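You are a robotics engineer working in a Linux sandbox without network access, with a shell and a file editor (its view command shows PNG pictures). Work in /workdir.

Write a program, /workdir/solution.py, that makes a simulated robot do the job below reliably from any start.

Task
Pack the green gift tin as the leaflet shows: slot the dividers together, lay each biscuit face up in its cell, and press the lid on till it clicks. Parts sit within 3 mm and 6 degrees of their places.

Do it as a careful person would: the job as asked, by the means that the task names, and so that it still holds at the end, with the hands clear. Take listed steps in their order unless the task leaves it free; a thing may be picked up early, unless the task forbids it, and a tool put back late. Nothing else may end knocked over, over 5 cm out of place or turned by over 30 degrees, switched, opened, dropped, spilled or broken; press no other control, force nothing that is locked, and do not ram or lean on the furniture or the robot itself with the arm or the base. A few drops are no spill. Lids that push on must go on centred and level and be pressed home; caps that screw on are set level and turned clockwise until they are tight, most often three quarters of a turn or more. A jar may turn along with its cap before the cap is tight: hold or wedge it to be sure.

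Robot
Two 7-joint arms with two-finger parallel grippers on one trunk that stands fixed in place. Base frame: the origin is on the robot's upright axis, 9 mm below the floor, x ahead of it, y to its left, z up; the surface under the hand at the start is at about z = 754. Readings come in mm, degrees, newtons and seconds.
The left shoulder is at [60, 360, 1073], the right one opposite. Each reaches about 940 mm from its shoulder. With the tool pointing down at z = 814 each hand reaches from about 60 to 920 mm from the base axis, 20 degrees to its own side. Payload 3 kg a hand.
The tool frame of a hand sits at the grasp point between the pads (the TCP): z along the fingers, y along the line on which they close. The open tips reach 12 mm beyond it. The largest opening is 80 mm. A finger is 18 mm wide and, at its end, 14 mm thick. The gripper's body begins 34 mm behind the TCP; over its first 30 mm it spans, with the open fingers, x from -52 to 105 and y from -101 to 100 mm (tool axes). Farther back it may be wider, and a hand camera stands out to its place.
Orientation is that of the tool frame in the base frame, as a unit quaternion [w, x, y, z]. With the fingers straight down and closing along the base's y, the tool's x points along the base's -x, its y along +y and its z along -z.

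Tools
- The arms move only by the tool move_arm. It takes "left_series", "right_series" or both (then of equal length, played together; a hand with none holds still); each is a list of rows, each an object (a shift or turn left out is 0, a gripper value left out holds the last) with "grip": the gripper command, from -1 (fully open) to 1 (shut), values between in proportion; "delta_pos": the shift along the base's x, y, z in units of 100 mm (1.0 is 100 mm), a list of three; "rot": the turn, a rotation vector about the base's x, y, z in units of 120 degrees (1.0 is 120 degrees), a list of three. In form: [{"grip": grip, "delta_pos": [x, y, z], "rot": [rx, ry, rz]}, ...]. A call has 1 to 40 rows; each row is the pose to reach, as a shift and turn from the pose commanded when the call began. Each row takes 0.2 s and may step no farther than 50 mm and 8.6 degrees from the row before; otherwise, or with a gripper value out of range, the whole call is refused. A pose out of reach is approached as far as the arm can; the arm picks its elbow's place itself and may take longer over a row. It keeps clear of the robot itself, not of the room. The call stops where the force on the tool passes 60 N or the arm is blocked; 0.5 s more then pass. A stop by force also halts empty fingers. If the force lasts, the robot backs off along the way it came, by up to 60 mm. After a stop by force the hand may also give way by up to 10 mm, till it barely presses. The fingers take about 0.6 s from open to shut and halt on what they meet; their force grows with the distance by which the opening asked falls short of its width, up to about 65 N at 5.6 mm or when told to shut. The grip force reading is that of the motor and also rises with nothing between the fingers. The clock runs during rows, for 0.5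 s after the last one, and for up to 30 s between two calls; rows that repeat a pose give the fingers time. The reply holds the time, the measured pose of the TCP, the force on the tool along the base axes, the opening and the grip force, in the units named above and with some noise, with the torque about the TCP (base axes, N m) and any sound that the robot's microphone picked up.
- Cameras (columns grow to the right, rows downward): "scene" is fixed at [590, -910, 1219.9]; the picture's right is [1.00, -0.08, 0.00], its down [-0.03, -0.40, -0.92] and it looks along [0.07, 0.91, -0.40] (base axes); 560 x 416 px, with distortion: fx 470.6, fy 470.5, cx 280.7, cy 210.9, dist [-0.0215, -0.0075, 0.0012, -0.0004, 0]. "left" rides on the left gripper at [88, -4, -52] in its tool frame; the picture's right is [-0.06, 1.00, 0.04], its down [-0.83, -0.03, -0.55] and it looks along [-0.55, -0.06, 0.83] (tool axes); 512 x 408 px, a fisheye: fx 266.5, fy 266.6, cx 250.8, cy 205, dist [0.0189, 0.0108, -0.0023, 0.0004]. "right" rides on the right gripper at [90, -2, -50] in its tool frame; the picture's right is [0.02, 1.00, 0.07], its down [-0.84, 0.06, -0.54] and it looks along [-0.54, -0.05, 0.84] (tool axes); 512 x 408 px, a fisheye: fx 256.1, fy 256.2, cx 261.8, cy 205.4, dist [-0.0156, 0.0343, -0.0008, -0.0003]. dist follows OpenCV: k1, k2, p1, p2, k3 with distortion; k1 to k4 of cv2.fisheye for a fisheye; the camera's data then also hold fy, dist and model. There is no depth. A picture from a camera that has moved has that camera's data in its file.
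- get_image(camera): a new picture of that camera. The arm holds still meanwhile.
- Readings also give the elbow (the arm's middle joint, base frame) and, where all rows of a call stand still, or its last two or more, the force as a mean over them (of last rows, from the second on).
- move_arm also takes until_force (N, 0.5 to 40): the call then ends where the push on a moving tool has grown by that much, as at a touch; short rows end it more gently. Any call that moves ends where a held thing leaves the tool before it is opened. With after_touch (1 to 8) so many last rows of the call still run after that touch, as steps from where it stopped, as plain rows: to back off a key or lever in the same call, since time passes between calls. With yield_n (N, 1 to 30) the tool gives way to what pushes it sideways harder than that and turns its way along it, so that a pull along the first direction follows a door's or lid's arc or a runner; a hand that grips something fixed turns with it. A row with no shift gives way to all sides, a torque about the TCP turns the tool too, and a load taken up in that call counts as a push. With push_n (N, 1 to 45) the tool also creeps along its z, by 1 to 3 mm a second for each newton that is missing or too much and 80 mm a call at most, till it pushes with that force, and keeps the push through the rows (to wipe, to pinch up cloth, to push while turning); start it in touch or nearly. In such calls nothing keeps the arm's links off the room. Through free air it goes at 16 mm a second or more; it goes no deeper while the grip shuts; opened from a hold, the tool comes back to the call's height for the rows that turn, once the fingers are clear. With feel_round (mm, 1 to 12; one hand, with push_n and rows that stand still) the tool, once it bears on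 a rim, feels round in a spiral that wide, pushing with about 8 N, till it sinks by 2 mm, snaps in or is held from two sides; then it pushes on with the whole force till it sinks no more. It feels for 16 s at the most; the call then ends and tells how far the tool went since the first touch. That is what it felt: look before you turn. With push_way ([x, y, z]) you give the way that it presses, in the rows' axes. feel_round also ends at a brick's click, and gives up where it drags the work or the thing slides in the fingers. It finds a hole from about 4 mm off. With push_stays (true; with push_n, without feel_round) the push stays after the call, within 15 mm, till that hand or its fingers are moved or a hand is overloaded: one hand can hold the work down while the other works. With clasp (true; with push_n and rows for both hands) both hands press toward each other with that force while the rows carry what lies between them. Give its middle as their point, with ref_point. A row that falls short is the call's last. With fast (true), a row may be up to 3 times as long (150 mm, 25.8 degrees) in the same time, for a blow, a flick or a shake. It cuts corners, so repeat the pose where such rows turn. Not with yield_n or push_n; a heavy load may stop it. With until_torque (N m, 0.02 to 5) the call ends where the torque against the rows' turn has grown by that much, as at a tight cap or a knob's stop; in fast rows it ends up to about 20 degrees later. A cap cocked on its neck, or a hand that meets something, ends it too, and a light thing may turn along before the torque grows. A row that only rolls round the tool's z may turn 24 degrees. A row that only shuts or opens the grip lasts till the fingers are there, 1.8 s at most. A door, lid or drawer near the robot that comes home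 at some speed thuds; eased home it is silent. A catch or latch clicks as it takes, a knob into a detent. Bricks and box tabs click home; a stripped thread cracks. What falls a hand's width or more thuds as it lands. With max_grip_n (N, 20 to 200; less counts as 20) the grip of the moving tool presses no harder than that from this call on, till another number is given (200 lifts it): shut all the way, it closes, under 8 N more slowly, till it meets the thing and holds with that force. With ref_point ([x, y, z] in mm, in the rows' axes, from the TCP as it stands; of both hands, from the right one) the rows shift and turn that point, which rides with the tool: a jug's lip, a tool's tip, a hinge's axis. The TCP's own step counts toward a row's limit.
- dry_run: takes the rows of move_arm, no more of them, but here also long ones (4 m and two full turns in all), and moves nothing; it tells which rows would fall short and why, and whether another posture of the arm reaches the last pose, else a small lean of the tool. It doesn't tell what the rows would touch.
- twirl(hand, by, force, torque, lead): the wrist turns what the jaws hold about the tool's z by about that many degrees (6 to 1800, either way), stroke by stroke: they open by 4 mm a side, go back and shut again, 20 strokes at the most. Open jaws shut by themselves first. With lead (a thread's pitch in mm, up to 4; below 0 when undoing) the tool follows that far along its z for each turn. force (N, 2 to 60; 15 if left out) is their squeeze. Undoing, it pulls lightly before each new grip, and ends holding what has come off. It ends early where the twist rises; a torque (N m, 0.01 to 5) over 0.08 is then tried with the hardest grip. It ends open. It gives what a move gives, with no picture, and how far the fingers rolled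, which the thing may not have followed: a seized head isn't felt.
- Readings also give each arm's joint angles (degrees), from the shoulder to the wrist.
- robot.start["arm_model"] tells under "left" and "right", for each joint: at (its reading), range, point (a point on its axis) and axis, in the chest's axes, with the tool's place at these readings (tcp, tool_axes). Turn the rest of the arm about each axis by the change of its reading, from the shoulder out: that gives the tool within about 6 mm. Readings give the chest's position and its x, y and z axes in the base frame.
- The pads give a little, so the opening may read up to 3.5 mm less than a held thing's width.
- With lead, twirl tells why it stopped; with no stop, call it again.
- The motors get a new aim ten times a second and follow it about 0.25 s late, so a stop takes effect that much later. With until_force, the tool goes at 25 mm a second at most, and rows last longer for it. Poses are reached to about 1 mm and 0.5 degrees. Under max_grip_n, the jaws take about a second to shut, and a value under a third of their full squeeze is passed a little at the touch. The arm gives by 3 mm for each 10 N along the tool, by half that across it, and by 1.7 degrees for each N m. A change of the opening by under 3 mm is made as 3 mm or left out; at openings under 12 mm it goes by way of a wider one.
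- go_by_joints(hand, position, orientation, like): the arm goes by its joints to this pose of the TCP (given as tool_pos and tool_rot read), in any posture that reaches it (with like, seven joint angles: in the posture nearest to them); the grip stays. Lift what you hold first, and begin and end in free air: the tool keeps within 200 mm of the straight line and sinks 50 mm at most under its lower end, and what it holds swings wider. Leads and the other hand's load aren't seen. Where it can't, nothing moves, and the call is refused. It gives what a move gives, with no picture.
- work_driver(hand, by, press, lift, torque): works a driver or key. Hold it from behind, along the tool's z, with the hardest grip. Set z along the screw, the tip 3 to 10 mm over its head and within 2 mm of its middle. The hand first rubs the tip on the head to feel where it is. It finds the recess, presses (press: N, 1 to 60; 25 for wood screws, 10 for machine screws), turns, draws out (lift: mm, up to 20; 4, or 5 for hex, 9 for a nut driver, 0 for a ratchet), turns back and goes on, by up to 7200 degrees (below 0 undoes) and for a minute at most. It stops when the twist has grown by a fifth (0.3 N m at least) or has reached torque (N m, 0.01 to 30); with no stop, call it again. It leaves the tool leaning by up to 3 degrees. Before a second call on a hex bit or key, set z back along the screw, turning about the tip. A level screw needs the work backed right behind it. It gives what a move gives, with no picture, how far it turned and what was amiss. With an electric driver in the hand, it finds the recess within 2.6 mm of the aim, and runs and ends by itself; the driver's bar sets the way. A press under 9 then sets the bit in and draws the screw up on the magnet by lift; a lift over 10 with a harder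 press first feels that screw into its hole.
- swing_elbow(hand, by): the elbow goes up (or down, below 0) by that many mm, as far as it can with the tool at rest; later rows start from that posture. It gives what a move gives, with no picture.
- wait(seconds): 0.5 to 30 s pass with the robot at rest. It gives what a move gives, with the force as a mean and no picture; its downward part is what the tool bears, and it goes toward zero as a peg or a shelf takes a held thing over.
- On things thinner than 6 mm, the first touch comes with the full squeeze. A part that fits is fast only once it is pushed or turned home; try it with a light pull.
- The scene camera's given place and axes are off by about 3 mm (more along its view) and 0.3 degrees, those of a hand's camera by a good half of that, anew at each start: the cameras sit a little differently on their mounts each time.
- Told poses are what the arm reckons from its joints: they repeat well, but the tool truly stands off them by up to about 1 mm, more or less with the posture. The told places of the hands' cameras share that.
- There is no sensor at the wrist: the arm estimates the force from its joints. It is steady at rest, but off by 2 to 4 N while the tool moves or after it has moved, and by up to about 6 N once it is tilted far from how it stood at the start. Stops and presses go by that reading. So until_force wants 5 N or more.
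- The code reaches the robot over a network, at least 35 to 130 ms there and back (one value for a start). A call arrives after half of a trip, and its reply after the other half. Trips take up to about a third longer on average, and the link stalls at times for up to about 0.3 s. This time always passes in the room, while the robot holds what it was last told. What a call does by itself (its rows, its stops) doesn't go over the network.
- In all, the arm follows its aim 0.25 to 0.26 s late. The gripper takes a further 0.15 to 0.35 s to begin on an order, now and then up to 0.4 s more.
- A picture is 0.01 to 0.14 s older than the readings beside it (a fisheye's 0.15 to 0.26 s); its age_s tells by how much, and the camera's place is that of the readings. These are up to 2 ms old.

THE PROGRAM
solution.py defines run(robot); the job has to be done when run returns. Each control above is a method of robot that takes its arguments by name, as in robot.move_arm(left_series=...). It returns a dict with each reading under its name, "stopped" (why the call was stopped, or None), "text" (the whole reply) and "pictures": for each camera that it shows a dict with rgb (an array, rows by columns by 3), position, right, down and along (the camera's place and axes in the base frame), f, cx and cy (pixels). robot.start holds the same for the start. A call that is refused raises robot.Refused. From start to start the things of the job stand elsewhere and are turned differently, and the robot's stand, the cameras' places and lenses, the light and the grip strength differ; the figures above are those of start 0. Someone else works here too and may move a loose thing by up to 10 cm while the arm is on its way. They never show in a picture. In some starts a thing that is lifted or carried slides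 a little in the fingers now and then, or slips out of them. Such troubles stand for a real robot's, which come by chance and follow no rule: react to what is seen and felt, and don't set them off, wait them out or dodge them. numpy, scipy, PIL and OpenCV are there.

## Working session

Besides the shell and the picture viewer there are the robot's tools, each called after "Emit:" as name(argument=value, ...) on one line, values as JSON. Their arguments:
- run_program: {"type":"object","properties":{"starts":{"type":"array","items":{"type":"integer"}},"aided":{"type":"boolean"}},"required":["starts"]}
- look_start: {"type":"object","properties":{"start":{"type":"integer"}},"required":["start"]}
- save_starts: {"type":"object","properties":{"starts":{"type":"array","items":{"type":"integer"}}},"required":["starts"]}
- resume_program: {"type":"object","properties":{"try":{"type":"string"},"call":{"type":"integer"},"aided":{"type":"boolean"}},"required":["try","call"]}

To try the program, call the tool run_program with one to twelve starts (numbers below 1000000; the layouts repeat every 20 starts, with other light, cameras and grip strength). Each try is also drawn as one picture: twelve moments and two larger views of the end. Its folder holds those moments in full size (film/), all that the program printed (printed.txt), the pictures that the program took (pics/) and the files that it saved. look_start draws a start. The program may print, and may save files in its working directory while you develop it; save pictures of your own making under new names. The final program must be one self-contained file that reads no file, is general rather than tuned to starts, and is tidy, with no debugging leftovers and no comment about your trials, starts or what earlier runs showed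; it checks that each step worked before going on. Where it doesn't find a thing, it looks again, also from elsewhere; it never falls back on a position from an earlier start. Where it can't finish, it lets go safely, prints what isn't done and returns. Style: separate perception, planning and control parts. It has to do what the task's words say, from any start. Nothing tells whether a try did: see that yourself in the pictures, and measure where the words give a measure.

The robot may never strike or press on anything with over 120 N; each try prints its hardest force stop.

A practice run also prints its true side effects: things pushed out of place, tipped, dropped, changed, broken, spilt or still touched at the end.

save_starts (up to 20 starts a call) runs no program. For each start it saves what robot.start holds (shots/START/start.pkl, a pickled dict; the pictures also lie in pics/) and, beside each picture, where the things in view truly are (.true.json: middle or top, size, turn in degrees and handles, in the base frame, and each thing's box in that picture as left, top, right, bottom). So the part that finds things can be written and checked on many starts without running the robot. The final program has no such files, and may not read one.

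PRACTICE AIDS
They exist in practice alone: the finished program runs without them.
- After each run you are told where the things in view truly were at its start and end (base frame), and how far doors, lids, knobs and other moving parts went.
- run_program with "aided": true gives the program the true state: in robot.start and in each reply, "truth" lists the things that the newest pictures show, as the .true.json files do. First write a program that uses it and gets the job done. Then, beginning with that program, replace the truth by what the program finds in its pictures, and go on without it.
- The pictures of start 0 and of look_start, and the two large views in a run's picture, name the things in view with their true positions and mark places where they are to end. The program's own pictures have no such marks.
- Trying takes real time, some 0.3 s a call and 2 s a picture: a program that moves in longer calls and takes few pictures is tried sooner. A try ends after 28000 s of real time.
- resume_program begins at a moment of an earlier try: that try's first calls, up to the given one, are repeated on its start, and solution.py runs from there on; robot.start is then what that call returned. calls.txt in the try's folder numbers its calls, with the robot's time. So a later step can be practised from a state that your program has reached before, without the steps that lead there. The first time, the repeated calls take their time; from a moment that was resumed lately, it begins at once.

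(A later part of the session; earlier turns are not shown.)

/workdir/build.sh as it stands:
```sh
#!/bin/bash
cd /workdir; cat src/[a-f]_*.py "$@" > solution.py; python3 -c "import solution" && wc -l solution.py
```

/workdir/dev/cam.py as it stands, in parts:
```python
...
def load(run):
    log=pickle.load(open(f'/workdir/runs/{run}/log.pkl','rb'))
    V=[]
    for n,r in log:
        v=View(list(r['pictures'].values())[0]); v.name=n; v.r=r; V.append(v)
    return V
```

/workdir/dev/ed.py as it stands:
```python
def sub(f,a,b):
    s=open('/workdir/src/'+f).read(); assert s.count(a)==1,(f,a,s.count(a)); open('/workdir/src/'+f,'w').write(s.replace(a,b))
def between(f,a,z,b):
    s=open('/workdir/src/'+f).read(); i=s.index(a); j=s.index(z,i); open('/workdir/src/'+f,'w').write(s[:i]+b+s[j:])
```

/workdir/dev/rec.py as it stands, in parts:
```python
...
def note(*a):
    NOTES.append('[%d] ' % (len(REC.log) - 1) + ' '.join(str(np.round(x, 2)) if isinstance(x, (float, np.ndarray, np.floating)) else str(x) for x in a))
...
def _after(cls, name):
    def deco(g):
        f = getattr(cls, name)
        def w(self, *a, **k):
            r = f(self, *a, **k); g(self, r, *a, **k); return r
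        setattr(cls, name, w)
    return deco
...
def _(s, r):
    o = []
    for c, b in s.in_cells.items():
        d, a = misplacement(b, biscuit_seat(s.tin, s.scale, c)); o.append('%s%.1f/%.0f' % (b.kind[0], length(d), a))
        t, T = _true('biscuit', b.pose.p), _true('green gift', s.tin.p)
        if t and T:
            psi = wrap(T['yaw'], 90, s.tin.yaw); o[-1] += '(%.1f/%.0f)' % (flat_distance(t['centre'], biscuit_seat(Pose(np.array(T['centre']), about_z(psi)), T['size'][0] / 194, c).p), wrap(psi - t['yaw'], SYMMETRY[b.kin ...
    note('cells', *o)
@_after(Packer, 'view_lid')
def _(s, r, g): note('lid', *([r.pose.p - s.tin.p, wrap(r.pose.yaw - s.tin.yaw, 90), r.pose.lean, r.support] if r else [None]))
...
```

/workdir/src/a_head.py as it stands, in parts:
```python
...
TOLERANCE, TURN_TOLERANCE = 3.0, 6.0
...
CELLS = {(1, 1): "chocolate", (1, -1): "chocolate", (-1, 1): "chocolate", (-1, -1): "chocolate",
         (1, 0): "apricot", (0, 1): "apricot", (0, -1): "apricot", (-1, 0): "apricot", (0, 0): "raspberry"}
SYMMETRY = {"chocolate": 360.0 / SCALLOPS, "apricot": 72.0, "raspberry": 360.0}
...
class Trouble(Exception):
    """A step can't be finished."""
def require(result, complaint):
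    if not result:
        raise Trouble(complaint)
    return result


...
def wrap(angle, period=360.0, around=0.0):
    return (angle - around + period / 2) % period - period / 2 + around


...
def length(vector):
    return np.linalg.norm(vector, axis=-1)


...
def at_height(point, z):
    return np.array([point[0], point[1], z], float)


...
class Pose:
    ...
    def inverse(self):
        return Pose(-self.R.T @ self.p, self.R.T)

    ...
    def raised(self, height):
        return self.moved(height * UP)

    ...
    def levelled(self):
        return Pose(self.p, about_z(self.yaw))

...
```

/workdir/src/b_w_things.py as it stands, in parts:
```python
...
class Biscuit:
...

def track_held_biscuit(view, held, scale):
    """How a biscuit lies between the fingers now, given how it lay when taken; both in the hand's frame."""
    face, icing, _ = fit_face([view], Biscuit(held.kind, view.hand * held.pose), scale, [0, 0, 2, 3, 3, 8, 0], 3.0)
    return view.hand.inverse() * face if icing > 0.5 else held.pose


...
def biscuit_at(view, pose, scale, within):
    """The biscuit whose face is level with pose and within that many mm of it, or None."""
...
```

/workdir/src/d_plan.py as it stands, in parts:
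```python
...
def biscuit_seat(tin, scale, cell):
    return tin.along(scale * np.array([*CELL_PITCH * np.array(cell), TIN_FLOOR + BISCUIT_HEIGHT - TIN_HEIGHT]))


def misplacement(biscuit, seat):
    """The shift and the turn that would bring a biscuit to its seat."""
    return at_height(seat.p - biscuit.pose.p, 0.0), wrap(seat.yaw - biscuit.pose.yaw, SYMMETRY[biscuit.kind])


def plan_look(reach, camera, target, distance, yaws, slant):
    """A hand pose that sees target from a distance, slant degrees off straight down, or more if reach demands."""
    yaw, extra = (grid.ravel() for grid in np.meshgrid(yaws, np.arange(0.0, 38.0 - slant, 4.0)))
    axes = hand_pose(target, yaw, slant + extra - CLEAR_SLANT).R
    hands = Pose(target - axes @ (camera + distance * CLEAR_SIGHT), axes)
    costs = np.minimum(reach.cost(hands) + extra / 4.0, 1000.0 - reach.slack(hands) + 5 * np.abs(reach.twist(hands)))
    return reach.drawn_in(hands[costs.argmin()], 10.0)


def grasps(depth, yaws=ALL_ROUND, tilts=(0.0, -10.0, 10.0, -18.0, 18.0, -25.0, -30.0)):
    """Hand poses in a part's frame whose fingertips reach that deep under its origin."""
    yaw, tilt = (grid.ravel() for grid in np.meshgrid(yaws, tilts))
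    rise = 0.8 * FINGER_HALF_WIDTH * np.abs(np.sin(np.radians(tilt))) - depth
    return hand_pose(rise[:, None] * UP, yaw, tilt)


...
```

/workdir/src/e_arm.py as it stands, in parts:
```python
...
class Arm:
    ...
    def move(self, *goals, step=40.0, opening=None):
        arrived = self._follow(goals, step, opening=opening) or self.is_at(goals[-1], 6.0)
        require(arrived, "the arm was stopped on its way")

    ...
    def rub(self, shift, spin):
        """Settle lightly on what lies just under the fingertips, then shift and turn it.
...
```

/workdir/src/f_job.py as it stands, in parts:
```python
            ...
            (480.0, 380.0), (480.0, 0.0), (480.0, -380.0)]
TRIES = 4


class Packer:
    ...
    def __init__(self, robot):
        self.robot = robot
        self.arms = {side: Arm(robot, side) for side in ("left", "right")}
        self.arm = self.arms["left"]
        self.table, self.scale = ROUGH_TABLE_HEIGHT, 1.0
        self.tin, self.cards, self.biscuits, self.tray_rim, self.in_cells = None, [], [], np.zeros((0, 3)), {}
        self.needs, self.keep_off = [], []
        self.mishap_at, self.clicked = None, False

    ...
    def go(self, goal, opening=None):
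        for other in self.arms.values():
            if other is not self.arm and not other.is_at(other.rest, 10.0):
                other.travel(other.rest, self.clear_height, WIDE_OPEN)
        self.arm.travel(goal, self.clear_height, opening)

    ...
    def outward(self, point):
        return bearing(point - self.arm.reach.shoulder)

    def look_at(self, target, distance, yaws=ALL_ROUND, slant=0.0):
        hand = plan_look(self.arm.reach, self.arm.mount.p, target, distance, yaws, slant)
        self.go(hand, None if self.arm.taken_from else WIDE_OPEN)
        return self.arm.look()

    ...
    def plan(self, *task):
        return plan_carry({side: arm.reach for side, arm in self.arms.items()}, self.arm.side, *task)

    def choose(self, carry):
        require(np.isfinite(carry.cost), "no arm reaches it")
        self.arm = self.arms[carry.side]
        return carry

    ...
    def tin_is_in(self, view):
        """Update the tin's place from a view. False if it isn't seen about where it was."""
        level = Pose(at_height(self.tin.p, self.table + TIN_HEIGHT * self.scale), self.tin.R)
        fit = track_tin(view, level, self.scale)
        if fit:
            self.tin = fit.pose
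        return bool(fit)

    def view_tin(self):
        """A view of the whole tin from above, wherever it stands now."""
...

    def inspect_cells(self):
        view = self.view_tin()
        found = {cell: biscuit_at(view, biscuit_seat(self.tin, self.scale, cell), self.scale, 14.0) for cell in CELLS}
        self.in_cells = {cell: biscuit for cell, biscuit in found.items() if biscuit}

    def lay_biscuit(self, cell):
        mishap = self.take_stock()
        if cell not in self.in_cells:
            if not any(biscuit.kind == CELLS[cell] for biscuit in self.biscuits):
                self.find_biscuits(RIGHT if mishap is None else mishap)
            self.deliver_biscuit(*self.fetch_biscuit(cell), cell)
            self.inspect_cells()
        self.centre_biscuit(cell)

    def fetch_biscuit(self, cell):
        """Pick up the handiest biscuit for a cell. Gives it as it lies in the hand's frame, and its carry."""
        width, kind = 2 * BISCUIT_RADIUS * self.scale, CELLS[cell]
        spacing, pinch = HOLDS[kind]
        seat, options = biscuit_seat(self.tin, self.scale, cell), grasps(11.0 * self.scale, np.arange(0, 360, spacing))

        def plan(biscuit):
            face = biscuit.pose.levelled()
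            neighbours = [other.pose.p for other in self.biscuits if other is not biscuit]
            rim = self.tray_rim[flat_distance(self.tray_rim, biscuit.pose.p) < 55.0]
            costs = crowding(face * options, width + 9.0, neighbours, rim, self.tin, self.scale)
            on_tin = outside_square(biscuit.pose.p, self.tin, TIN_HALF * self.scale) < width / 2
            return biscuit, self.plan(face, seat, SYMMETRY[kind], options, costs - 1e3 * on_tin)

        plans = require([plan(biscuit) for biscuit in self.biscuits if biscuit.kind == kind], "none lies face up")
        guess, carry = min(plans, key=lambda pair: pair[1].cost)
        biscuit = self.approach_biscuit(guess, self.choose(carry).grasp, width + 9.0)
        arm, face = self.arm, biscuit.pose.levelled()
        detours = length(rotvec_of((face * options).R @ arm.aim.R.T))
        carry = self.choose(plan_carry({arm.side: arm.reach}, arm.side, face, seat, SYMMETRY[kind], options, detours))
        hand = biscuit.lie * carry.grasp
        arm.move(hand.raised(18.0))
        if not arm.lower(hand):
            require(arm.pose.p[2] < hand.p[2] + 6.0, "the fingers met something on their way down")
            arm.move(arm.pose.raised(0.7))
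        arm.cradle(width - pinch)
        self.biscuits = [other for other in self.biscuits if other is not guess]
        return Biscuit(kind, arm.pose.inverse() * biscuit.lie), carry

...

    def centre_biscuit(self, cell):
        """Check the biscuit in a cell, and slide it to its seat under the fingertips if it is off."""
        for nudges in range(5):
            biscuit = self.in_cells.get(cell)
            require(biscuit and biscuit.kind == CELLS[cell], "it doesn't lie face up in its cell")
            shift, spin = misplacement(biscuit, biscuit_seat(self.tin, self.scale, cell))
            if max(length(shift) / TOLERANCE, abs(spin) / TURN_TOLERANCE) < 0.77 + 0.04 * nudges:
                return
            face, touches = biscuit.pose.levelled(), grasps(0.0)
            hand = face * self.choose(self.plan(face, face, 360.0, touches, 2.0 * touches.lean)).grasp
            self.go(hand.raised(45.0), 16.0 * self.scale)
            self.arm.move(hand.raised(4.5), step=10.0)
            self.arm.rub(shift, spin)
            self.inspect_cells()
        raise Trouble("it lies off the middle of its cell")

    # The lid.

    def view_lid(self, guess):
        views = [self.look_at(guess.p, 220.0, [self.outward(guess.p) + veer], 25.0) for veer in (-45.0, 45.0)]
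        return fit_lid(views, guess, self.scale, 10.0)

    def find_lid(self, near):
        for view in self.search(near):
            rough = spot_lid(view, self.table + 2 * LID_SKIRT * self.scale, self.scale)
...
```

View /tmp/a.png

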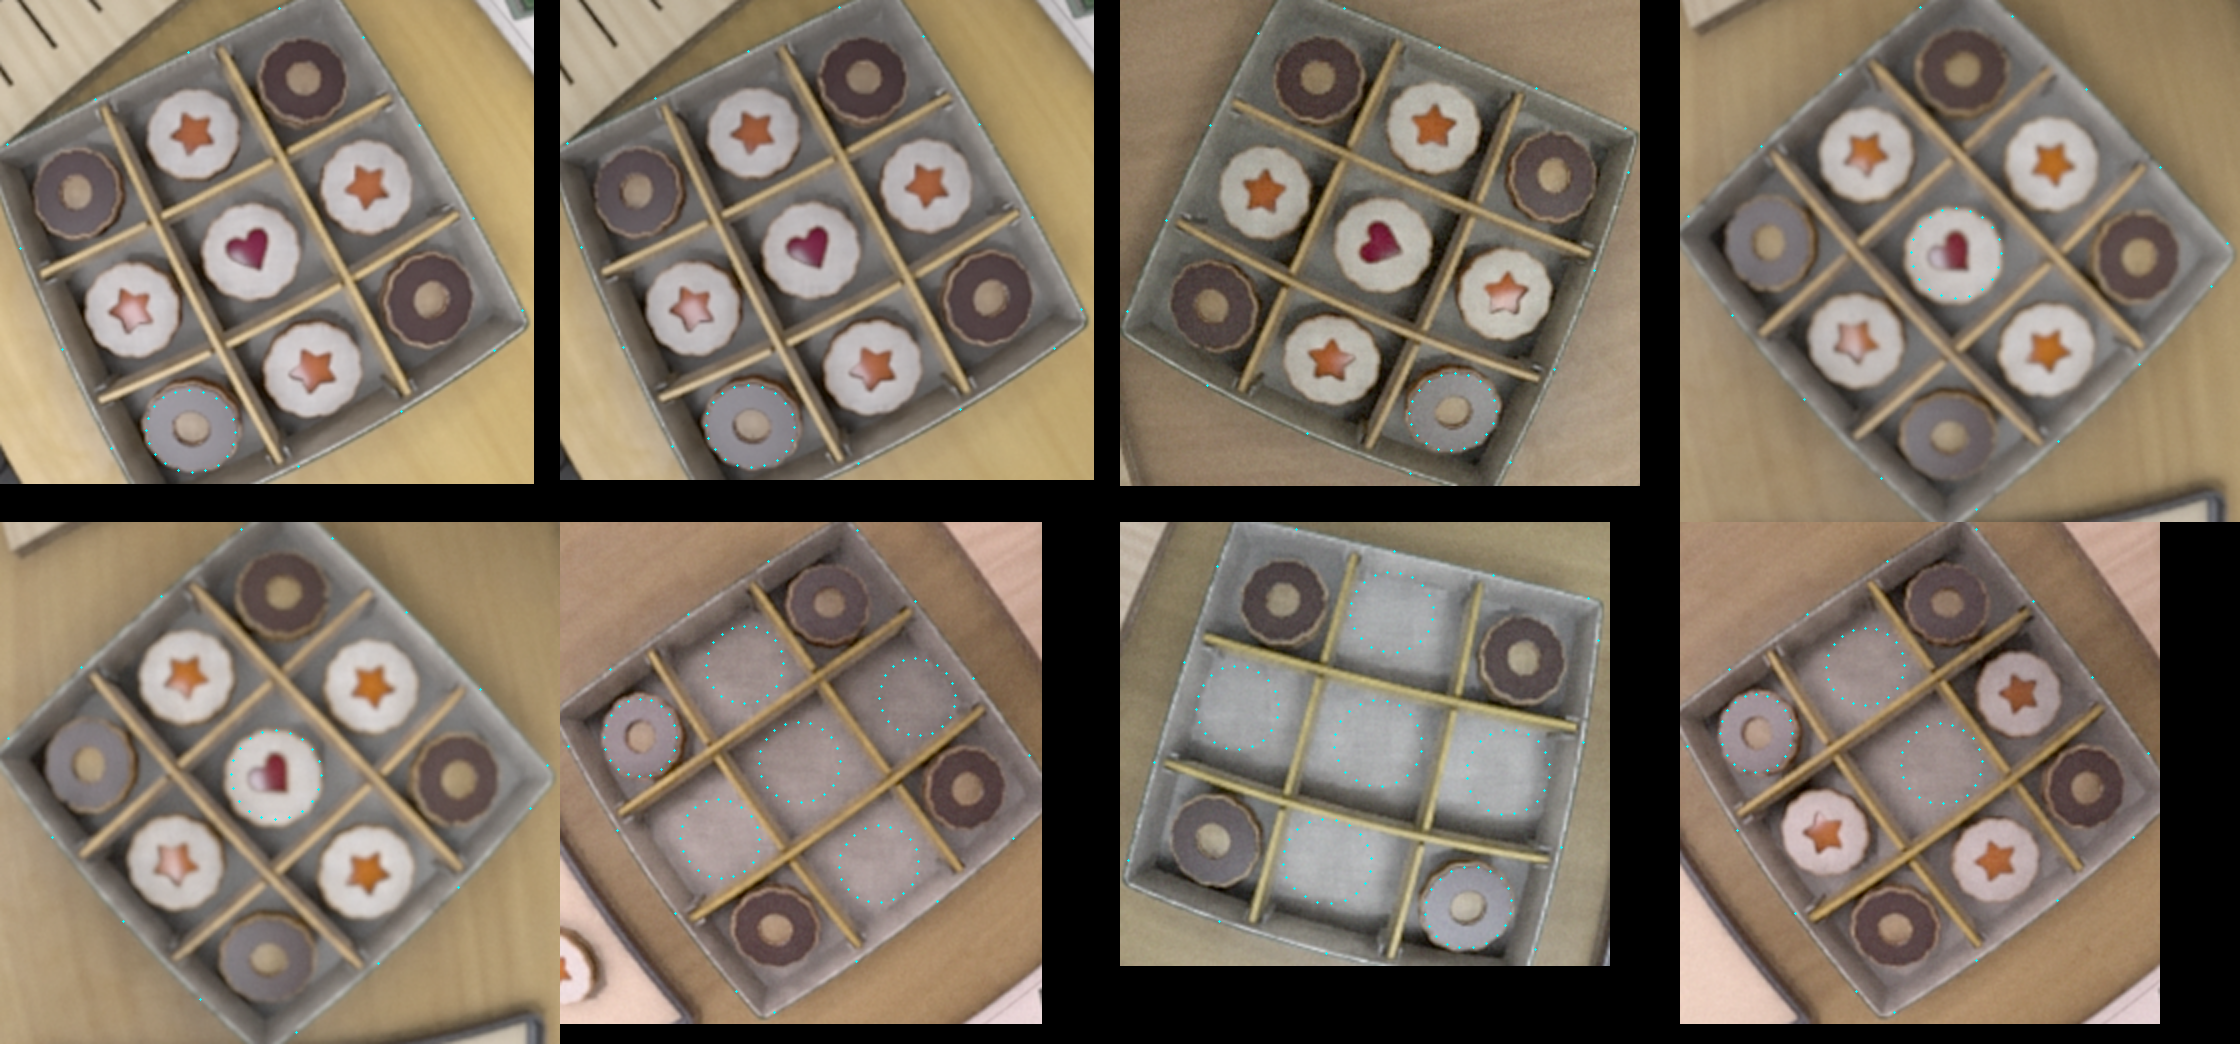

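```bash
cd /workdir && python3 - <<'E'
exec(open('dev/ed.py').read())
between('d_plan.py','def misplacement(','def plan_look','''def misplacement(biscuit):
    """For a biscuit given in its seat's frame: the shift and the turn that would seat it."""
    return at_height(-biscuit.pose.p, 0.0), wrap(-biscuit.pose.yaw, SYMMETRY[biscuit.kind])


def tolerance_used(biscuit):
    shift, spin = misplacement(biscuit)
    return max(length(shift) / TOLERANCE, abs(spin) / TURN_TOLERANCE)


''')
between('f_job.py','    def inspect_cells(','    def lay_biscuit','''    def biscuit_in(self, cell, view):
        """The biscuit that a view shows in a cell, in the frame of its seat; or None."""
        seat = biscuit_seat(self.tin, self.scale, cell)
        biscuit = biscuit_at(view, seat, self.scale, 14.0)
        return biscuit and Biscuit(biscuit.kind, seat.inverse() * biscuit.pose)

    def look_into(self, cell):
        """The biscuit in a cell, judged from three sides, since glare can mislead in one view; or None."""
        middle, sightings = biscuit_seat(self.tin, self.scale, cell).p, []
        for veer in (-85.0, 0.0, 85.0):
            view = self.look_at(middle, 190.0, [self.outward(middle) + veer], 12.0)
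            if self.tin_is_in(view):
                sightings += filter(None, [self.biscuit_in(cell, view)])
        return most_typical(sightings)

    def inspect_cells(self):
        view = self.view_tin()
        found = {cell: self.biscuit_in(cell, view) for cell in CELLS}
        for cell in self.served:
            if not found[cell] or found[cell].kind != CELLS[cell] or tolerance_used(found[cell]) > GOOD_ENOUGH:
                found[cell] = self.look_into(cell)
        self.in_cells = {cell: biscuit for cell, biscuit in found.items() if biscuit}

''')
between('f_job.py','    def centre_biscuit(','    # The lid.','''    def centre_biscuit(self, cell):
        """Check the biscuit in a cell, and slide it to its seat under the fingertips if it is off."""
        for nudges in range(5):
            biscuit = self.in_cells.get(cell)
            require(biscuit and biscuit.kind == CELLS[cell], f"it doesn't lie face up in cell {cell}")
            if tolerance_used(biscuit) < GOOD_ENOUGH + 0.04 * nudges:
                return
            face, touches = (biscuit_seat(self.tin, self.scale, cell) * biscuit.pose).levelled(), grasps(0.0)
            hand = face * self.choose(self.plan(face, face, 360.0, touches, 2.0 * touches.lean)).grasp
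            self.go(hand.raised(45.0), 16.0 * self.scale)
            self.arm.move(hand.raised(4.5), step=10.0)
            shift, spin = misplacement(biscuit)
            self.arm.rub(self.tin.R @ shift, spin)
            self.inspect_cells()
        raise Trouble(f"it lies off the middle of cell {cell}")

''')
sub('f_job.py','''        self.tin, self.cards, self.biscuits, self.tray_rim, self.in_cells = None, [], [], np.zeros((0, 3)), {}
''','''        self.tin, self.cards, self.biscuits, self.tray_rim = None, [], [], np.zeros((0, 3))
        self.served, self.in_cells = set(), {}
''')
sub('f_job.py','''        self.biscuits = [other for other in self.biscuits if other is not guess]
''','''        self.served.add(cell)
        self.biscuits = [other for other in self.biscuits if other is not guess]
''')
sub('f_job.py','TRIES = 4\n','TRIES = 4\nGOOD_ENOUGH = 0.77  # The share of the tolerance that a biscuit may be seen to use.\n')
sub('b_w_things.py','def track_held_biscuit(','''def most_typical(sightings):
    """Of several sightings of one biscuit, the one that differs least from the others; None if there is none."""
    def difference(a, b):
        return length(a.pose.p - b.pose.p) + abs(wrap(a.pose.yaw - b.pose.yaw, SYMMETRY[a.kind])) / 2

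    return min(sightings, key=lambda a: sum(difference(a, b) + 10.0 * (a.kind != b.kind) for b in sightings),
               default=None)


def track_held_biscuit(''')
s=open('dev/rec.py').read().replace('misplacement(b, biscuit_seat(s.tin, s.scale, c))','misplacement(b)')
s=s.replace("@_after(Packer, 'view_lid')","""@_after(Packer, 'look_into')
def _(s, r, c): note('look_into', c, *(misplacement(r) if r else [None]))
@_after(Packer, 'view_lid')""")
open('dev/rec.py','w').write(s)
E
cat > dev/t15.py <<'E'
import pickle,glob,numpy as np
for f in sorted(glob.glob('runs/*/rec.pkl')):
    if 'left the tool' not in open(f.replace('rec.pkl','notes.txt')).read() if glob.glob(f.replace('rec.pkl','notes.txt')) else False: continue
    log=pickle.load(open(f,'rb')); g=None
    for i,(n,kw,r,tag) in enumerate(log):
        s='left' if 'left_series' in kw else 'right'
        if 'cradle' in tag or 'clamp' in tag: g=r
        if 'left the tool' in str(r.get('stopped')) and 'crash' not in str(r.get('heard')) and g and ('deliver' in tag or 'lid' in tag or 'card' in tag):
            print(f.split('/')[1],i,tag.split('<')[-2:],np.round(np.subtract(r[s+'_tool_pos'],g[s+'_tool_pos'])),r.get('heard'))
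E
python3 dev/t15.py; ./build.sh dev/rec.py
```

```text
045_start205 271 ['deliver_biscuit', 'lay_biscuit'] [-0. -0. 79.] None
045_start205 389 ['go', 'set_lid_on'] [-42. -81.  48.] None
1497 solution.py
```

Emit:
run_program(starts=[404,406,407,408,410,411,413,414,415,416,418,419])

```text
start 404: the program ran to its end; ended at 1373 s after 658 calls; force stops 0; side effects: linzer apricot broken; picture: runs/046_start404/film.png
truly, at the start (base frame, mm): green gift tin middle [758.0, 178.0, 762.0], turned 26.0 degrees; card divider middle [568.0, 475.0, 763.0], turned 94.0 degrees; card divider middle [602.0, 478.0, 763.0], turned 94.0 degrees; card divider middle [637.0, 480.0, 763.0], turned 94.0 degrees; card divider middle [671.0, 483.0, 763.0], turned 94.0 degrees; chocolate sandwich biscuit middle [666.0, -89.0, 753.0], turned 24.0 degrees; chocolate sandwich biscuit middle [715.0, -136.0, 753.0], turned -87.0 degrees; chocolate sandwich biscuit middle [810.0, -191.0, 753.0], turned -66.0 degrees; chocolate sandwich biscuit middle [864.0, -110.0, 753.0], turned 16.0 degrees; apricot sandwich biscuit middle [707.0, -229.0, 753.0], turned -150.0 degrees; apricot sandwich biscuit middle [846.0, 9.0, 753.0], turned 87.0 degrees; apricot sandwich biscuit middle [790.0, -105.0, 753.0], turned -54.0 degrees; apricot sandwich biscuit middle [910.0, -157.0, 753.0], turned 3.0 degrees; raspberry sandwich biscuit middle [744.0, -64.0, 753.0], turned 116.0 degrees; gift tin lid middle [819.0, 586.0, 773.0], turned -7.0 degrees; small baking tray middle [784.0, -125.0, 747.0], turned -69.0 degrees
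truly, at the end (base frame, mm): green gift tin middle [688.0, 140.0, 762.0], turned 28.0 degrees; card divider middle [704.0, 110.0, 762.0], turned 28.0 degrees; card divider middle [673.0, 169.0, 762.0], turned 28.0 degrees; card divider middle [659.0, 124.0, 762.0], turned 118.0 degrees; card divider middle [718.0, 155.0, 762.0], turned 118.0 degrees; chocolate sandwich biscuit middle [716.0, 230.0, 754.0], turned 28.0 degrees; chocolate sandwich biscuit middle [779.0, 109.0, 754.0], turned -93.0 degrees; chocolate sandwich biscuit middle [598.0, 168.0, 754.0], turned -63.0 degrees; chocolate sandwich biscuit middle [660.0, 50.0, 754.0], turned -32.0 degrees; apricot sandwich biscuit middle [-10194.0, 18347.0, -59996.0], turned -130.0 degrees; apricot sandwich biscuit middle [657.0, 199.0, 753.0], turned -116.0 degrees; apricot sandwich biscuit middle [748.0, 171.0, 753.0], turned 28.0 degrees; apricot sandwich biscuit middle [719.0, 81.0, 753.0], turned -46.0 degrees; raspberry sandwich biscuit middle [744.0, -64.0, 753.0], turned 116.0 degrees; gift tin lid middle [819.0, 586.0, 773.0], turned -7.0 degrees; small baking tray middle [784.0, -125.0, 747.0], turned -69.0 degrees
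Could not lay the chocolate biscuit in cell (1, -1): it has moved.
Could not lay the chocolate biscuit in cell (-1, -1): something is in the way over the cell.
Could not lay the chocolate biscuit in cell (-1, -1): it left the fingers.
Could not lay the apricot biscuit in cell (1, 0): it left the fingers.
Could not lay the apricot biscuit in cell (-1, 0): none lies face up.
Could not lay the apricot biscuit in cell (-1, 0): it has moved.
Could not lay the apricot biscuit in cell (-1, 0): none lies face up.
Could not lay the apricot biscuit in cell (-1, 0): it has moved.
Not done: lay the apricot biscuit in cell (-1, 0); lay the raspberry biscuit in cell (0, 0); set the lid on; press the lid home.

start 406: the program ran to its end; ended at 523 s after 363 calls; force stops 0; side effects: none; picture: runs/046_start406/film.png
truly, at the start (base frame, mm): green gift tin middle [662.0, -14.0, 759.0], turned 14.0 degrees; card divider middle [476.0, 244.0, 760.0], turned 93.0 degrees; card divider middle [509.0, 245.0, 760.0], turned 93.0 degrees; card divider middle [542.0, 247.0, 760.0], turned 93.0 degrees; card divider middle [575.0, 248.0, 760.0], turned 93.0 degrees; chocolate sandwich biscuit middle [524.0, -263.0, 751.0], turned 107.0 degrees; chocolate sandwich biscuit middle [556.0, -316.0, 751.0], turned -83.0 degrees; chocolate sandwich biscuit middle [619.0, -431.0, 751.0], turned 141.0 degrees; chocolate sandwich biscuit middle [738.0, -328.0, 751.0], turned 166.0 degrees; apricot sandwich biscuit middle [736.0, -254.0, 751.0], turned 106.0 degrees; apricot sandwich biscuit middle [631.0, -244.0, 751.0], turned -48.0 degrees; apricot sandwich biscuit middle [626.0, -355.0, 751.0], turned 57.0 degrees; apricot sandwich biscuit middle [696.0,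 -423.0, 751.0], turned 116.0 degrees; raspberry sandwich biscuit middle [546.0, -418.0, 751.0], turned 86.0 degrees; gift tin lid middle [707.0, 254.0, 771.0], turned 93.0 degrees; small baking tray middle [638.0, -338.0, 746.0], turned -94.0 degrees
truly, at the end (base frame, mm): green gift tin middle [663.0, -15.0, 759.0], turned 14.0 degrees; gift tin lid middle [663.0, -15.0, 787.0], turned 104.0 degrees; gift tin leaflet middle [973.0, -26.0, 874.0], turned -87.0 degrees; divider board middle [634.0, 251.0, 746.0], turned -87.0 degrees; small baking tray middle [638.0, -338.0, 746.0], turned -94.0 degrees
The tin is packed and its lid has clicked shut.

start 407: the program ran to its end; ended at 606 s after 389 calls; force stops 0; side effects: none; picture: runs/046_start407/film.png
truly, at the start (base frame, mm): green gift tin middle [558.0, 169.0, 769.0], turned 0.0 degrees; card divider middle [404.0, 444.0, 770.0], turned 106.0 degrees; card divider middle [435.0, 452.0, 770.0], turned 105.0 degrees; card divider middle [466.0, 460.0, 770.0], turned 105.0 degrees; card divider middle [496.0, 469.0, 770.0], turned 105.0 degrees; chocolate sandwich biscuit middle [502.0, -92.0, 762.0], turned -115.0 degrees; chocolate sandwich biscuit middle [502.0, -153.0, 762.0], turned -42.0 degrees; chocolate sandwich biscuit middle [631.0, -225.0, 762.0], turned 10.0 degrees; chocolate sandwich biscuit middle [599.0, -147.0, 762.0], turned 11.0 degrees; apricot sandwich biscuit middle [530.0, -269.0, 761.0], turned -71.0 degrees; apricot sandwich biscuit middle [599.0, -42.0, 761.0], turned 1.0 degrees; apricot sandwich biscuit middle [690.0, -147.0, 761.0], turned 18.0 degrees; apricot sandwich biscuit middle [709.0, -56.0, 761.0], turned -46.0 degrees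; raspberry sandwich biscuit middle [701.0, -215.0, 761.0], turned 149.0 degrees; gift tin lid middle [622.0, 486.0, 781.0], turned 106.0 degrees; small baking tray middle [617.0, -145.0, 756.0], turned -82.0 degrees
truly, at the end (base frame, mm): green gift tin middle [564.0, 170.0, 769.0], turned -1.0 degrees; gift tin lid middle [564.0, 170.0, 797.0], turned 89.0 degrees; gift tin leaflet middle [901.0, 173.0, 885.0], turned -84.0 degrees; divider board middle [551.0, 484.0, 757.0], turned -75.0 degrees; small baking tray middle [617.0, -145.0, 756.0], turned -82.0 degrees
The tin is packed and its lid has clicked shut.

start 408: the program ran to its end; ended at 627 s after 381 calls; force stops 0; side effects: none; picture: runs/046_start408/film.png
truly, at the start (base frame, mm): green gift tin middle [674.0, 2.0, 761.0], turned -165.0 degrees; card divider middle [463.0, 302.0, 762.0], turned 100.0 degrees; card divider middle [495.0, 308.0, 762.0], turned 100.0 degrees; card divider middle [526.0, 313.0, 762.0], turned 100.0 degrees; card divider middle [557.0, 318.0, 762.0], turned 100.0 degrees; chocolate sandwich biscuit middle [517.0, -213.0, 754.0], turned -165.0 degrees; chocolate sandwich biscuit middle [549.0, -318.0, 754.0], turned -107.0 degrees; chocolate sandwich biscuit middle [662.0, -360.0, 754.0], turned 113.0 degrees; chocolate sandwich biscuit middle [735.0, -293.0, 754.0], turned -25.0 degrees; apricot sandwich biscuit middle [546.0, -374.0, 753.0], turned 98.0 degrees; apricot sandwich biscuit middle [627.0, -227.0, 753.0], turned -168.0 degrees; apricot sandwich biscuit middle [643.0, -291.0, 753.0], turned 108.0 degrees; apricot sandwich biscuit middle [724.0, -210.0, 753.0], turned 167.0 degrees; raspberry sandwich biscuit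 middle [734.0, -382.0, 753.0], turned -57.0 degrees; gift tin lid middle [719.0, 442.0, 769.0], turned -87.0 degrees; divider board middle [614.0, 328.0, 749.0], turned -80.0 degrees
truly, at the end (base frame, mm): green gift tin middle [679.0, -5.0, 761.0], turned -166.0 degrees; gift tin lid middle [679.0, -5.0, 788.0], turned -76.0 degrees; gift tin leaflet middle [926.0, -15.0, 865.0], turned -98.0 degrees; small baking tray middle [637.0, -284.0, 748.0], turned -82.0 degrees; divider board middle [614.0, 328.0, 749.0], turned -80.0 degrees
The tin is packed and its lid has clicked shut.

start 410: the program ran to its end; ended at 518 s after 295 calls; force stops 0; side effects: none; picture: runs/046_start410/film.png
truly, at the start (base frame, mm): green gift tin middle [760.0, 107.0, 757.0], turned 86.0 degrees; card divider middle [518.0, 371.0, 758.0], turned 87.0 degrees; card divider middle [551.0, 369.0, 758.0], turned 87.0 degrees; card divider middle [584.0, 367.0, 758.0], turned 87.0 degrees; card divider middle [617.0, 365.0, 758.0], turned 87.0 degrees; chocolate sandwich biscuit middle [597.0, -176.0, 749.0], turned -118.0 degrees; chocolate sandwich biscuit middle [574.0, -292.0, 749.0], turned -16.0 degrees; chocolate sandwich biscuit middle [688.0, -388.0, 749.0], turned 45.0 degrees; chocolate sandwich biscuit middle [797.0, -275.0, 749.0], turned 154.0 degrees; apricot sandwich biscuit middle [570.0, -360.0, 749.0], turned -44.0 degrees; apricot sandwich biscuit middle [696.0, -201.0, 749.0], turned -83.0 degrees; apricot sandwich biscuit middle [681.0, -267.0, 749.0], turned 103.0 degrees; apricot sandwich biscuit middle [790.0, -377.0, 749.0], turned -101.0 degrees; raspberry sandwich biscuit middle [775.0, -165.0, 749.0], turned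 146.0 degrees; gift tin lid middle [783.0, 424.0, 768.0], turned -33.0 degrees; small baking tray middle [692.0, -273.0, 743.0], turned -89.0 degrees
truly, at the end (base frame, mm): green gift tin middle [807.0, 221.0, 774.0], turned 172.0 degrees; card divider middle [652.0, 122.0, 753.0], turned 102.0 degrees; card divider middle [775.0, 226.0, 774.0], turned 82.0 degrees; card divider middle [627.0, 82.0, 753.0], turned -164.0 degrees; card divider middle [617.0, 365.0, 758.0], turned 87.0 degrees; chocolate sandwich biscuit middle [597.0, -176.0, 749.0], turned -118.0 degrees; chocolate sandwich biscuit middle [574.0, -292.0, 749.0], turned -16.0 degrees; chocolate sandwich biscuit middle [688.0, -388.0, 749.0], turned 45.0 degrees; chocolate sandwich biscuit middle [797.0, -275.0, 749.0], turned 154.0 degrees; apricot sandwich biscuit middle [570.0, -360.0, 749.0], turned -44.0 degrees; apricot sandwich biscuit middle [696.0, -201.0, 749.0], turned -83.0 degrees; apricot sandwich biscuit middle [681.0, -267.0, 749.0], turned 103.0 degrees; apricot sandwich biscuit middle [790.0, -377.0, 749.0], turned -101.0 degrees; raspberry sandwich biscuit middle [775.0, -165.0, 749.0], turned 146.0 degrees; gift tin lid middle [781.0, 422.0, 769.0], turned -33.0 degrees; divider board middle [676.0, 362.0, 744.0], turned -93.0 degrees
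Could not slot in divider 4: the arm was stopped on its way.
Could not slot in divider 4: the tin is nowhere to be seen.
Could not slot in divider 4: the arm was stopped on its way.
Could not slot in divider 4: the arm was stopped on its way.
Not done: slot in divider 4; lay the chocolate biscuit in cell (1, 1); lay the chocolate biscuit in cell (1, -1); lay the chocolate biscuit in cell (-1, 1); lay the chocolate biscuit in cell (-1, -1); lay the apricot biscuit in cell (1, 0); lay the apricot biscuit in cell (0, 1); lay the apricot biscuit in cell (0, -1); lay the apricot biscuit in cell (-1, 0); lay the raspberry biscuit in cell (0, 0); set the lid on; press the lid home.

start 411: the program ran to its end; ended at 627 s after 404 calls; force stops 0; side effects: none; picture: runs/046_start411/film.png
truly, at the start (base frame, mm): green gift tin middle [661.0, 91.0, 762.0], turned -100.0 degrees; card divider middle [521.0, 350.0, 763.0], turned 97.0 degrees; card divider middle [553.0, 354.0, 763.0], turned 97.0 degrees; card divider middle [586.0, 359.0, 763.0], turned 97.0 degrees; card divider middle [618.0, 363.0, 763.0], turned 97.0 degrees; chocolate sandwich biscuit middle [661.0, -267.0, 754.0], turned 33.0 degrees; chocolate sandwich biscuit middle [774.0, -314.0, 754.0], turned -121.0 degrees; chocolate sandwich biscuit middle [683.0, -368.0, 754.0], turned -74.0 degrees; chocolate sandwich biscuit middle [753.0, -188.0, 754.0], turned -4.0 degrees; apricot sandwich biscuit middle [772.0, -246.0, 754.0], turned -168.0 degrees; apricot sandwich biscuit middle [693.0, -173.0, 754.0], turned -160.0 degrees; apricot sandwich biscuit middle [595.0, -170.0, 754.0], turned -6.0 degrees; apricot sandwich biscuit middle [610.0, -350.0, 754.0], turned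 -26.0 degrees; raspberry sandwich biscuit middle [588.0, -294.0, 754.0], turned -87.0 degrees; gift tin lid middle [825.0, 455.0, 770.0], turned -174.0 degrees; small baking tray middle [680.0, -264.0, 748.0], turned -88.0 degrees
truly, at the end (base frame, mm): green gift tin middle [665.0, 91.0, 762.0], turned -100.0 degrees; gift tin lid middle [665.0, 91.0, 789.0], turned 170.0 degrees; divider board middle [675.0, 370.0, 749.0], turned -83.0 degrees; gift tin leaflet middle [1037.0, 72.0, 881.0], turned -79.0 degrees; small baking tray middle [680.0, -264.0, 748.0], turned -88.0 degrees
The tin is packed and its lid has clicked shut.

start 413: the program ran to its end; ended at 581 s after 405 calls; force stops 0; side effects: none; picture: runs/046_start413/film.png
truly, at the start (base frame, mm): green gift tin middle [601.0, -67.0, 756.0], turned 168.0 degrees; card divider middle [492.0, 257.0, 757.0], turned 93.0 degrees; card divider middle [526.0, 259.0, 757.0], turned 93.0 degrees; card divider middle [560.0, 261.0, 757.0], turned 93.0 degrees; card divider middle [594.0, 262.0, 757.0], turned 93.0 degrees; chocolate sandwich biscuit middle [618.0, -285.0, 748.0], turned -113.0 degrees; chocolate sandwich biscuit middle [497.0, -338.0, 748.0], turned -77.0 degrees; chocolate sandwich biscuit middle [627.0, -375.0, 748.0], turned -165.0 degrees; chocolate sandwich biscuit middle [669.0, -419.0, 748.0], turned -86.0 degrees; apricot sandwich biscuit middle [465.0, -403.0, 747.0], turned -124.0 degrees; apricot sandwich biscuit middle [552.0, -255.0, 747.0], turned 31.0 degrees; apricot sandwich biscuit middle [702.0, -310.0, 747.0], turned -102.0 degrees; apricot sandwich biscuit middle [623.0, -471.0, 747.0], turned 89.0 degrees; raspberry sandwich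 biscuit middle [545.0, -441.0, 747.0], turned 140.0 degrees; gift tin lid middle [762.0, 342.0, 766.0], turned 176.0 degrees; small baking tray middle [592.0, -373.0, 742.0], turned -112.0 degrees
truly, at the end (base frame, mm): green gift tin middle [605.0, -67.0, 756.0], turned 168.0 degrees; gift tin lid middle [605.0, -67.0, 785.0], turned 168.0 degrees; small baking tray middle [592.0, -373.0, 742.0], turned -112.0 degrees; gift tin leaflet middle [939.0, -129.0, 864.0], turned -85.0 degrees; divider board middle [655.0, 265.0, 743.0], turned -87.0 degrees
The tin is packed and its lid has clicked shut.

start 414: the program ran to its end; ended at 585 s after 379 calls; force stops 0; side effects: none; picture: runs/046_start414/film.png
truly, at the start (base frame, mm): green gift tin middle [722.0, 47.0, 766.0], turned -93.0 degrees; card divider middle [566.0, 403.0, 767.0], turned 75.0 degrees; card divider middle [600.0, 394.0, 767.0], turned 75.0 degrees; card divider middle [635.0, 385.0, 767.0], turned 75.0 degrees; card divider middle [669.0, 375.0, 767.0], turned 75.0 degrees; chocolate sandwich biscuit middle [562.0, -194.0, 757.0], turned -86.0 degrees; chocolate sandwich biscuit middle [532.0, -348.0, 757.0], turned -177.0 degrees; chocolate sandwich biscuit middle [728.0, -179.0, 757.0], turned -175.0 degrees; chocolate sandwich biscuit middle [618.0, -278.0, 757.0], turned -107.0 degrees; apricot sandwich biscuit middle [591.0, -382.0, 756.0], turned -2.0 degrees; apricot sandwich biscuit middle [639.0, -210.0, 756.0], turned -77.0 degrees; apricot sandwich biscuit middle [521.0, -272.0, 756.0], turned 65.0 degrees; apricot sandwich biscuit middle [696.0, -404.0, 756.0], turned 16.0 degrees; raspberry sandwich biscuit middle [727.0, -290.0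, 756.0], turned -9.0 degrees; gift tin lid middle [806.0, 338.0, 779.0], turned 75.0 degrees; small baking tray middle [629.0, -283.0, 750.0], turned -98.0 degrees
truly, at the end (base frame, mm): green gift tin middle [723.0, 46.0, 766.0], turned -93.0 degrees; gift tin lid middle [723.0, 46.0, 796.0], turned 87.0 degrees; gift tin leaflet middle [1008.0, -26.0, 874.0], turned -98.0 degrees; divider board middle [730.0, 359.0, 752.0], turned -105.0 degrees; small baking tray middle [629.0, -283.0, 750.0], turned -98.0 degrees
The tin is packed and its lid has clicked shut.

start 415: the program ran to its end; ended at 534 s after 374 calls; force stops 0; side effects: none; picture: runs/046_start415/film.png
truly, at the start (base frame, mm): green gift tin middle [641.0, -51.0, 772.0], turned -92.0 degrees; card divider middle [452.0, 229.0, 774.0], turned 89.0 degrees; card divider middle [487.0, 229.0, 774.0], turned 89.0 degrees; card divider middle [521.0, 228.0, 774.0], turned 89.0 degrees; card divider middle [556.0, 227.0, 774.0], turned 89.0 degrees; chocolate sandwich biscuit middle [480.0, -262.0, 764.0], turned -157.0 degrees; chocolate sandwich biscuit middle [501.0, -321.0, 764.0], turned 89.0 degrees; chocolate sandwich biscuit middle [592.0, -401.0, 764.0], turned 18.0 degrees; chocolate sandwich biscuit middle [651.0, -345.0, 764.0], turned -34.0 degrees; apricot sandwich biscuit middle [484.0, -396.0, 763.0], turned -180.0 degrees; apricot sandwich biscuit middle [587.0, -243.0, 763.0], turned 164.0 degrees; apricot sandwich biscuit middle [573.0, -326.0, 763.0], turned -114.0 degrees; apricot sandwich biscuit middle [651.0, -437.0, 763.0], turned -118.0 degrees; raspberry sandwich biscuit middle [686.0, -266.0, 763.0], turned -60.0 degrees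; gift tin lid middle [721.0, 293.0, 784.0], turned 148.0 degrees; small baking tray middle [578.0, -339.0, 757.0], turned -93.0 degrees
truly, at the end (base frame, mm): green gift tin middle [643.0, -53.0, 772.0], turned -91.0 degrees; gift tin lid middle [643.0, -53.0, 802.0], turned 89.0 degrees; gift tin leaflet middle [937.0, -91.0, 887.0], turned -91.0 degrees; small baking tray middle [578.0, -339.0, 757.0], turned -93.0 degrees; divider board middle [618.0, 226.0, 759.0], turned -91.0 degrees
Could not lay the chocolate biscuit in cell (-1, 1): it has moved.
The tin is packed and its lid has clicked shut.

start 416: the program ran to its end; ended at 526 s after 358 calls; force stops 0; side effects: none; picture: runs/046_start416/film.png
truly, at the start (base frame, mm): green gift tin middle [622.0, 94.0, 756.0], turned 143.0 degrees; card divider middle [535.0, 459.0, 757.0], turned 74.0 degrees; card divider middle [564.0, 450.0, 757.0], turned 74.0 degrees; card divider middle [594.0, 441.0, 757.0], turned 74.0 degrees; card divider middle [624.0, 433.0, 757.0], turned 74.0 degrees; chocolate sandwich biscuit middle [703.0, -285.0, 749.0], turned -112.0 degrees; chocolate sandwich biscuit middle [538.0, -313.0, 749.0], turned 87.0 degrees; chocolate sandwich biscuit middle [610.0, -136.0, 749.0], turned -138.0 degrees; chocolate sandwich biscuit middle [701.0, -198.0, 749.0], turned 19.0 degrees; apricot sandwich biscuit middle [529.0, -233.0, 749.0], turned 133.0 degrees; apricot sandwich biscuit middle [613.0, -306.0, 749.0], turned 50.0 degrees; apricot sandwich biscuit middle [619.0, -211.0, 749.0], turned 143.0 degrees; apricot sandwich biscuit middle [728.0, -147.0, 749.0], turned 132.0 degrees; raspberry sandwich biscuit middle [547.0, -139.0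, 749.0], turned -169.0 degrees; gift tin lid middle [843.0, 398.0, 765.0], turned 51.0 degrees; small baking tray middle [631.0, -212.0, 744.0], turned -87.0 degrees
truly, at the end (base frame, mm): green gift tin middle [617.0, 98.0, 756.0], turned 143.0 degrees; gift tin lid middle [617.0, 98.0, 783.0], turned 54.0 degrees; gift tin leaflet middle [937.0, 25.0, 875.0], turned -94.0 degrees; small baking tray middle [631.0, -212.0, 744.0], turned -87.0 degrees; divider board middle [676.0, 418.0, 744.0], turned -106.0 degrees
The tin is packed and its lid has clicked shut.

start 418: the program ran to its end; ended at 554 s after 369 calls; force stops 0; side effects: none; picture: runs/046_start418/film.png
truly, at the start (base frame, mm): green gift tin middle [747.0, -183.0, 775.0], turned -89.0 degrees; card divider middle [583.0, 196.0, 776.0], turned 75.0 degrees; card divider middle [617.0, 186.0, 776.0], turned 75.0 degrees; card divider middle [651.0, 177.0, 776.0], turned 75.0 degrees; card divider middle [685.0, 168.0, 776.0], turned 75.0 degrees; chocolate sandwich biscuit middle [605.0, -366.0, 767.0], turned -161.0 degrees; chocolate sandwich biscuit middle [758.0, -371.0, 767.0], turned 82.0 degrees; chocolate sandwich biscuit middle [659.0, -539.0, 767.0], turned -169.0 degrees; chocolate sandwich biscuit middle [770.0, -463.0, 767.0], turned -68.0 degrees; apricot sandwich biscuit middle [571.0, -454.0, 766.0], turned 21.0 degrees; apricot sandwich biscuit middle [680.0, -373.0, 766.0], turned -144.0 degrees; apricot sandwich biscuit middle [688.0, -466.0, 766.0], turned 124.0 degrees; apricot sandwich biscuit middle [750.0, -531.0, 766.0], turned 104.0 degrees; raspberry sandwich biscuit middle [584.0, -532.0, 766.0], turned 48.0 degrees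; gift tin lid middle [861.0, 212.0, 786.0], turned 48.0 degrees; small baking tray middle [679.0, -458.0, 760.0], turned -90.0 degrees
truly, at the end (base frame, mm): green gift tin middle [649.0, -123.0, 775.0], turned -88.0 degrees; gift tin lid middle [649.0, -123.0, 805.0], turned 2.0 degrees; divider board middle [745.0, 152.0, 761.0], turned -105.0 degrees; gift tin leaflet middle [1009.0, -182.0, 889.0], turned -99.0 degrees; small baking tray middle [679.0, -458.0, 760.0], turned -90.0 degrees; marble tree stand middle [702.0, -131.0, 595.0], turned -79.0 degrees
The tin is packed and its lid has clicked shut.

start 419: the program ran to its end; ended at 578 s after 381 calls; force stops 0; side effects: none; picture: runs/046_start419/film.png
truly, at the start (base frame, mm): green gift tin middle [738.0, -37.0, 758.0], turned 85.0 degrees; card divider middle [518.0, 186.0, 759.0], turned 96.0 degrees; card divider middle [549.0, 189.0, 759.0], turned 96.0 degrees; card divider middle [581.0, 192.0, 759.0], turned 96.0 degrees; card divider middle [612.0, 195.0, 759.0], turned 96.0 degrees; chocolate sandwich biscuit middle [600.0, -275.0, 751.0], turned -176.0 degrees; chocolate sandwich biscuit middle [559.0, -350.0, 751.0], turned 36.0 degrees; chocolate sandwich biscuit middle [650.0, -452.0, 751.0], turned -168.0 degrees; chocolate sandwich biscuit middle [719.0, -382.0, 751.0], turned -85.0 degrees; apricot sandwich biscuit middle [562.0, -443.0, 750.0], turned 126.0 degrees; apricot sandwich biscuit middle [692.0, -299.0, 750.0], turned 154.0 degrees; apricot sandwich biscuit middle [641.0, -371.0, 750.0], turned 130.0 degrees; apricot sandwich biscuit middle [730.0, -491.0, 750.0], turned 56.0 degrees; raspberry sandwich biscuit middle [762.0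, -300.0, 750.0], turned 41.0 degrees; gift tin lid middle [756.0, 274.0, 769.0], turned -48.0 degrees; small baking tray middle [665.0, -382.0, 745.0], turned -98.0 degrees
truly, at the end (base frame, mm): green gift tin middle [713.0, -40.0, 758.0], turned 85.0 degrees; gift tin lid middle [713.0, -40.0, 785.0], turned -95.0 degrees; gift tin leaflet middle [968.0, -116.0, 863.0], turned -83.0 degrees; divider board middle [669.0, 200.0, 746.0], turned -84.0 degrees; small baking tray middle [665.0, -382.0, 745.0], turned -98.0 degrees
The tin is packed and its lid has clicked shut.
```

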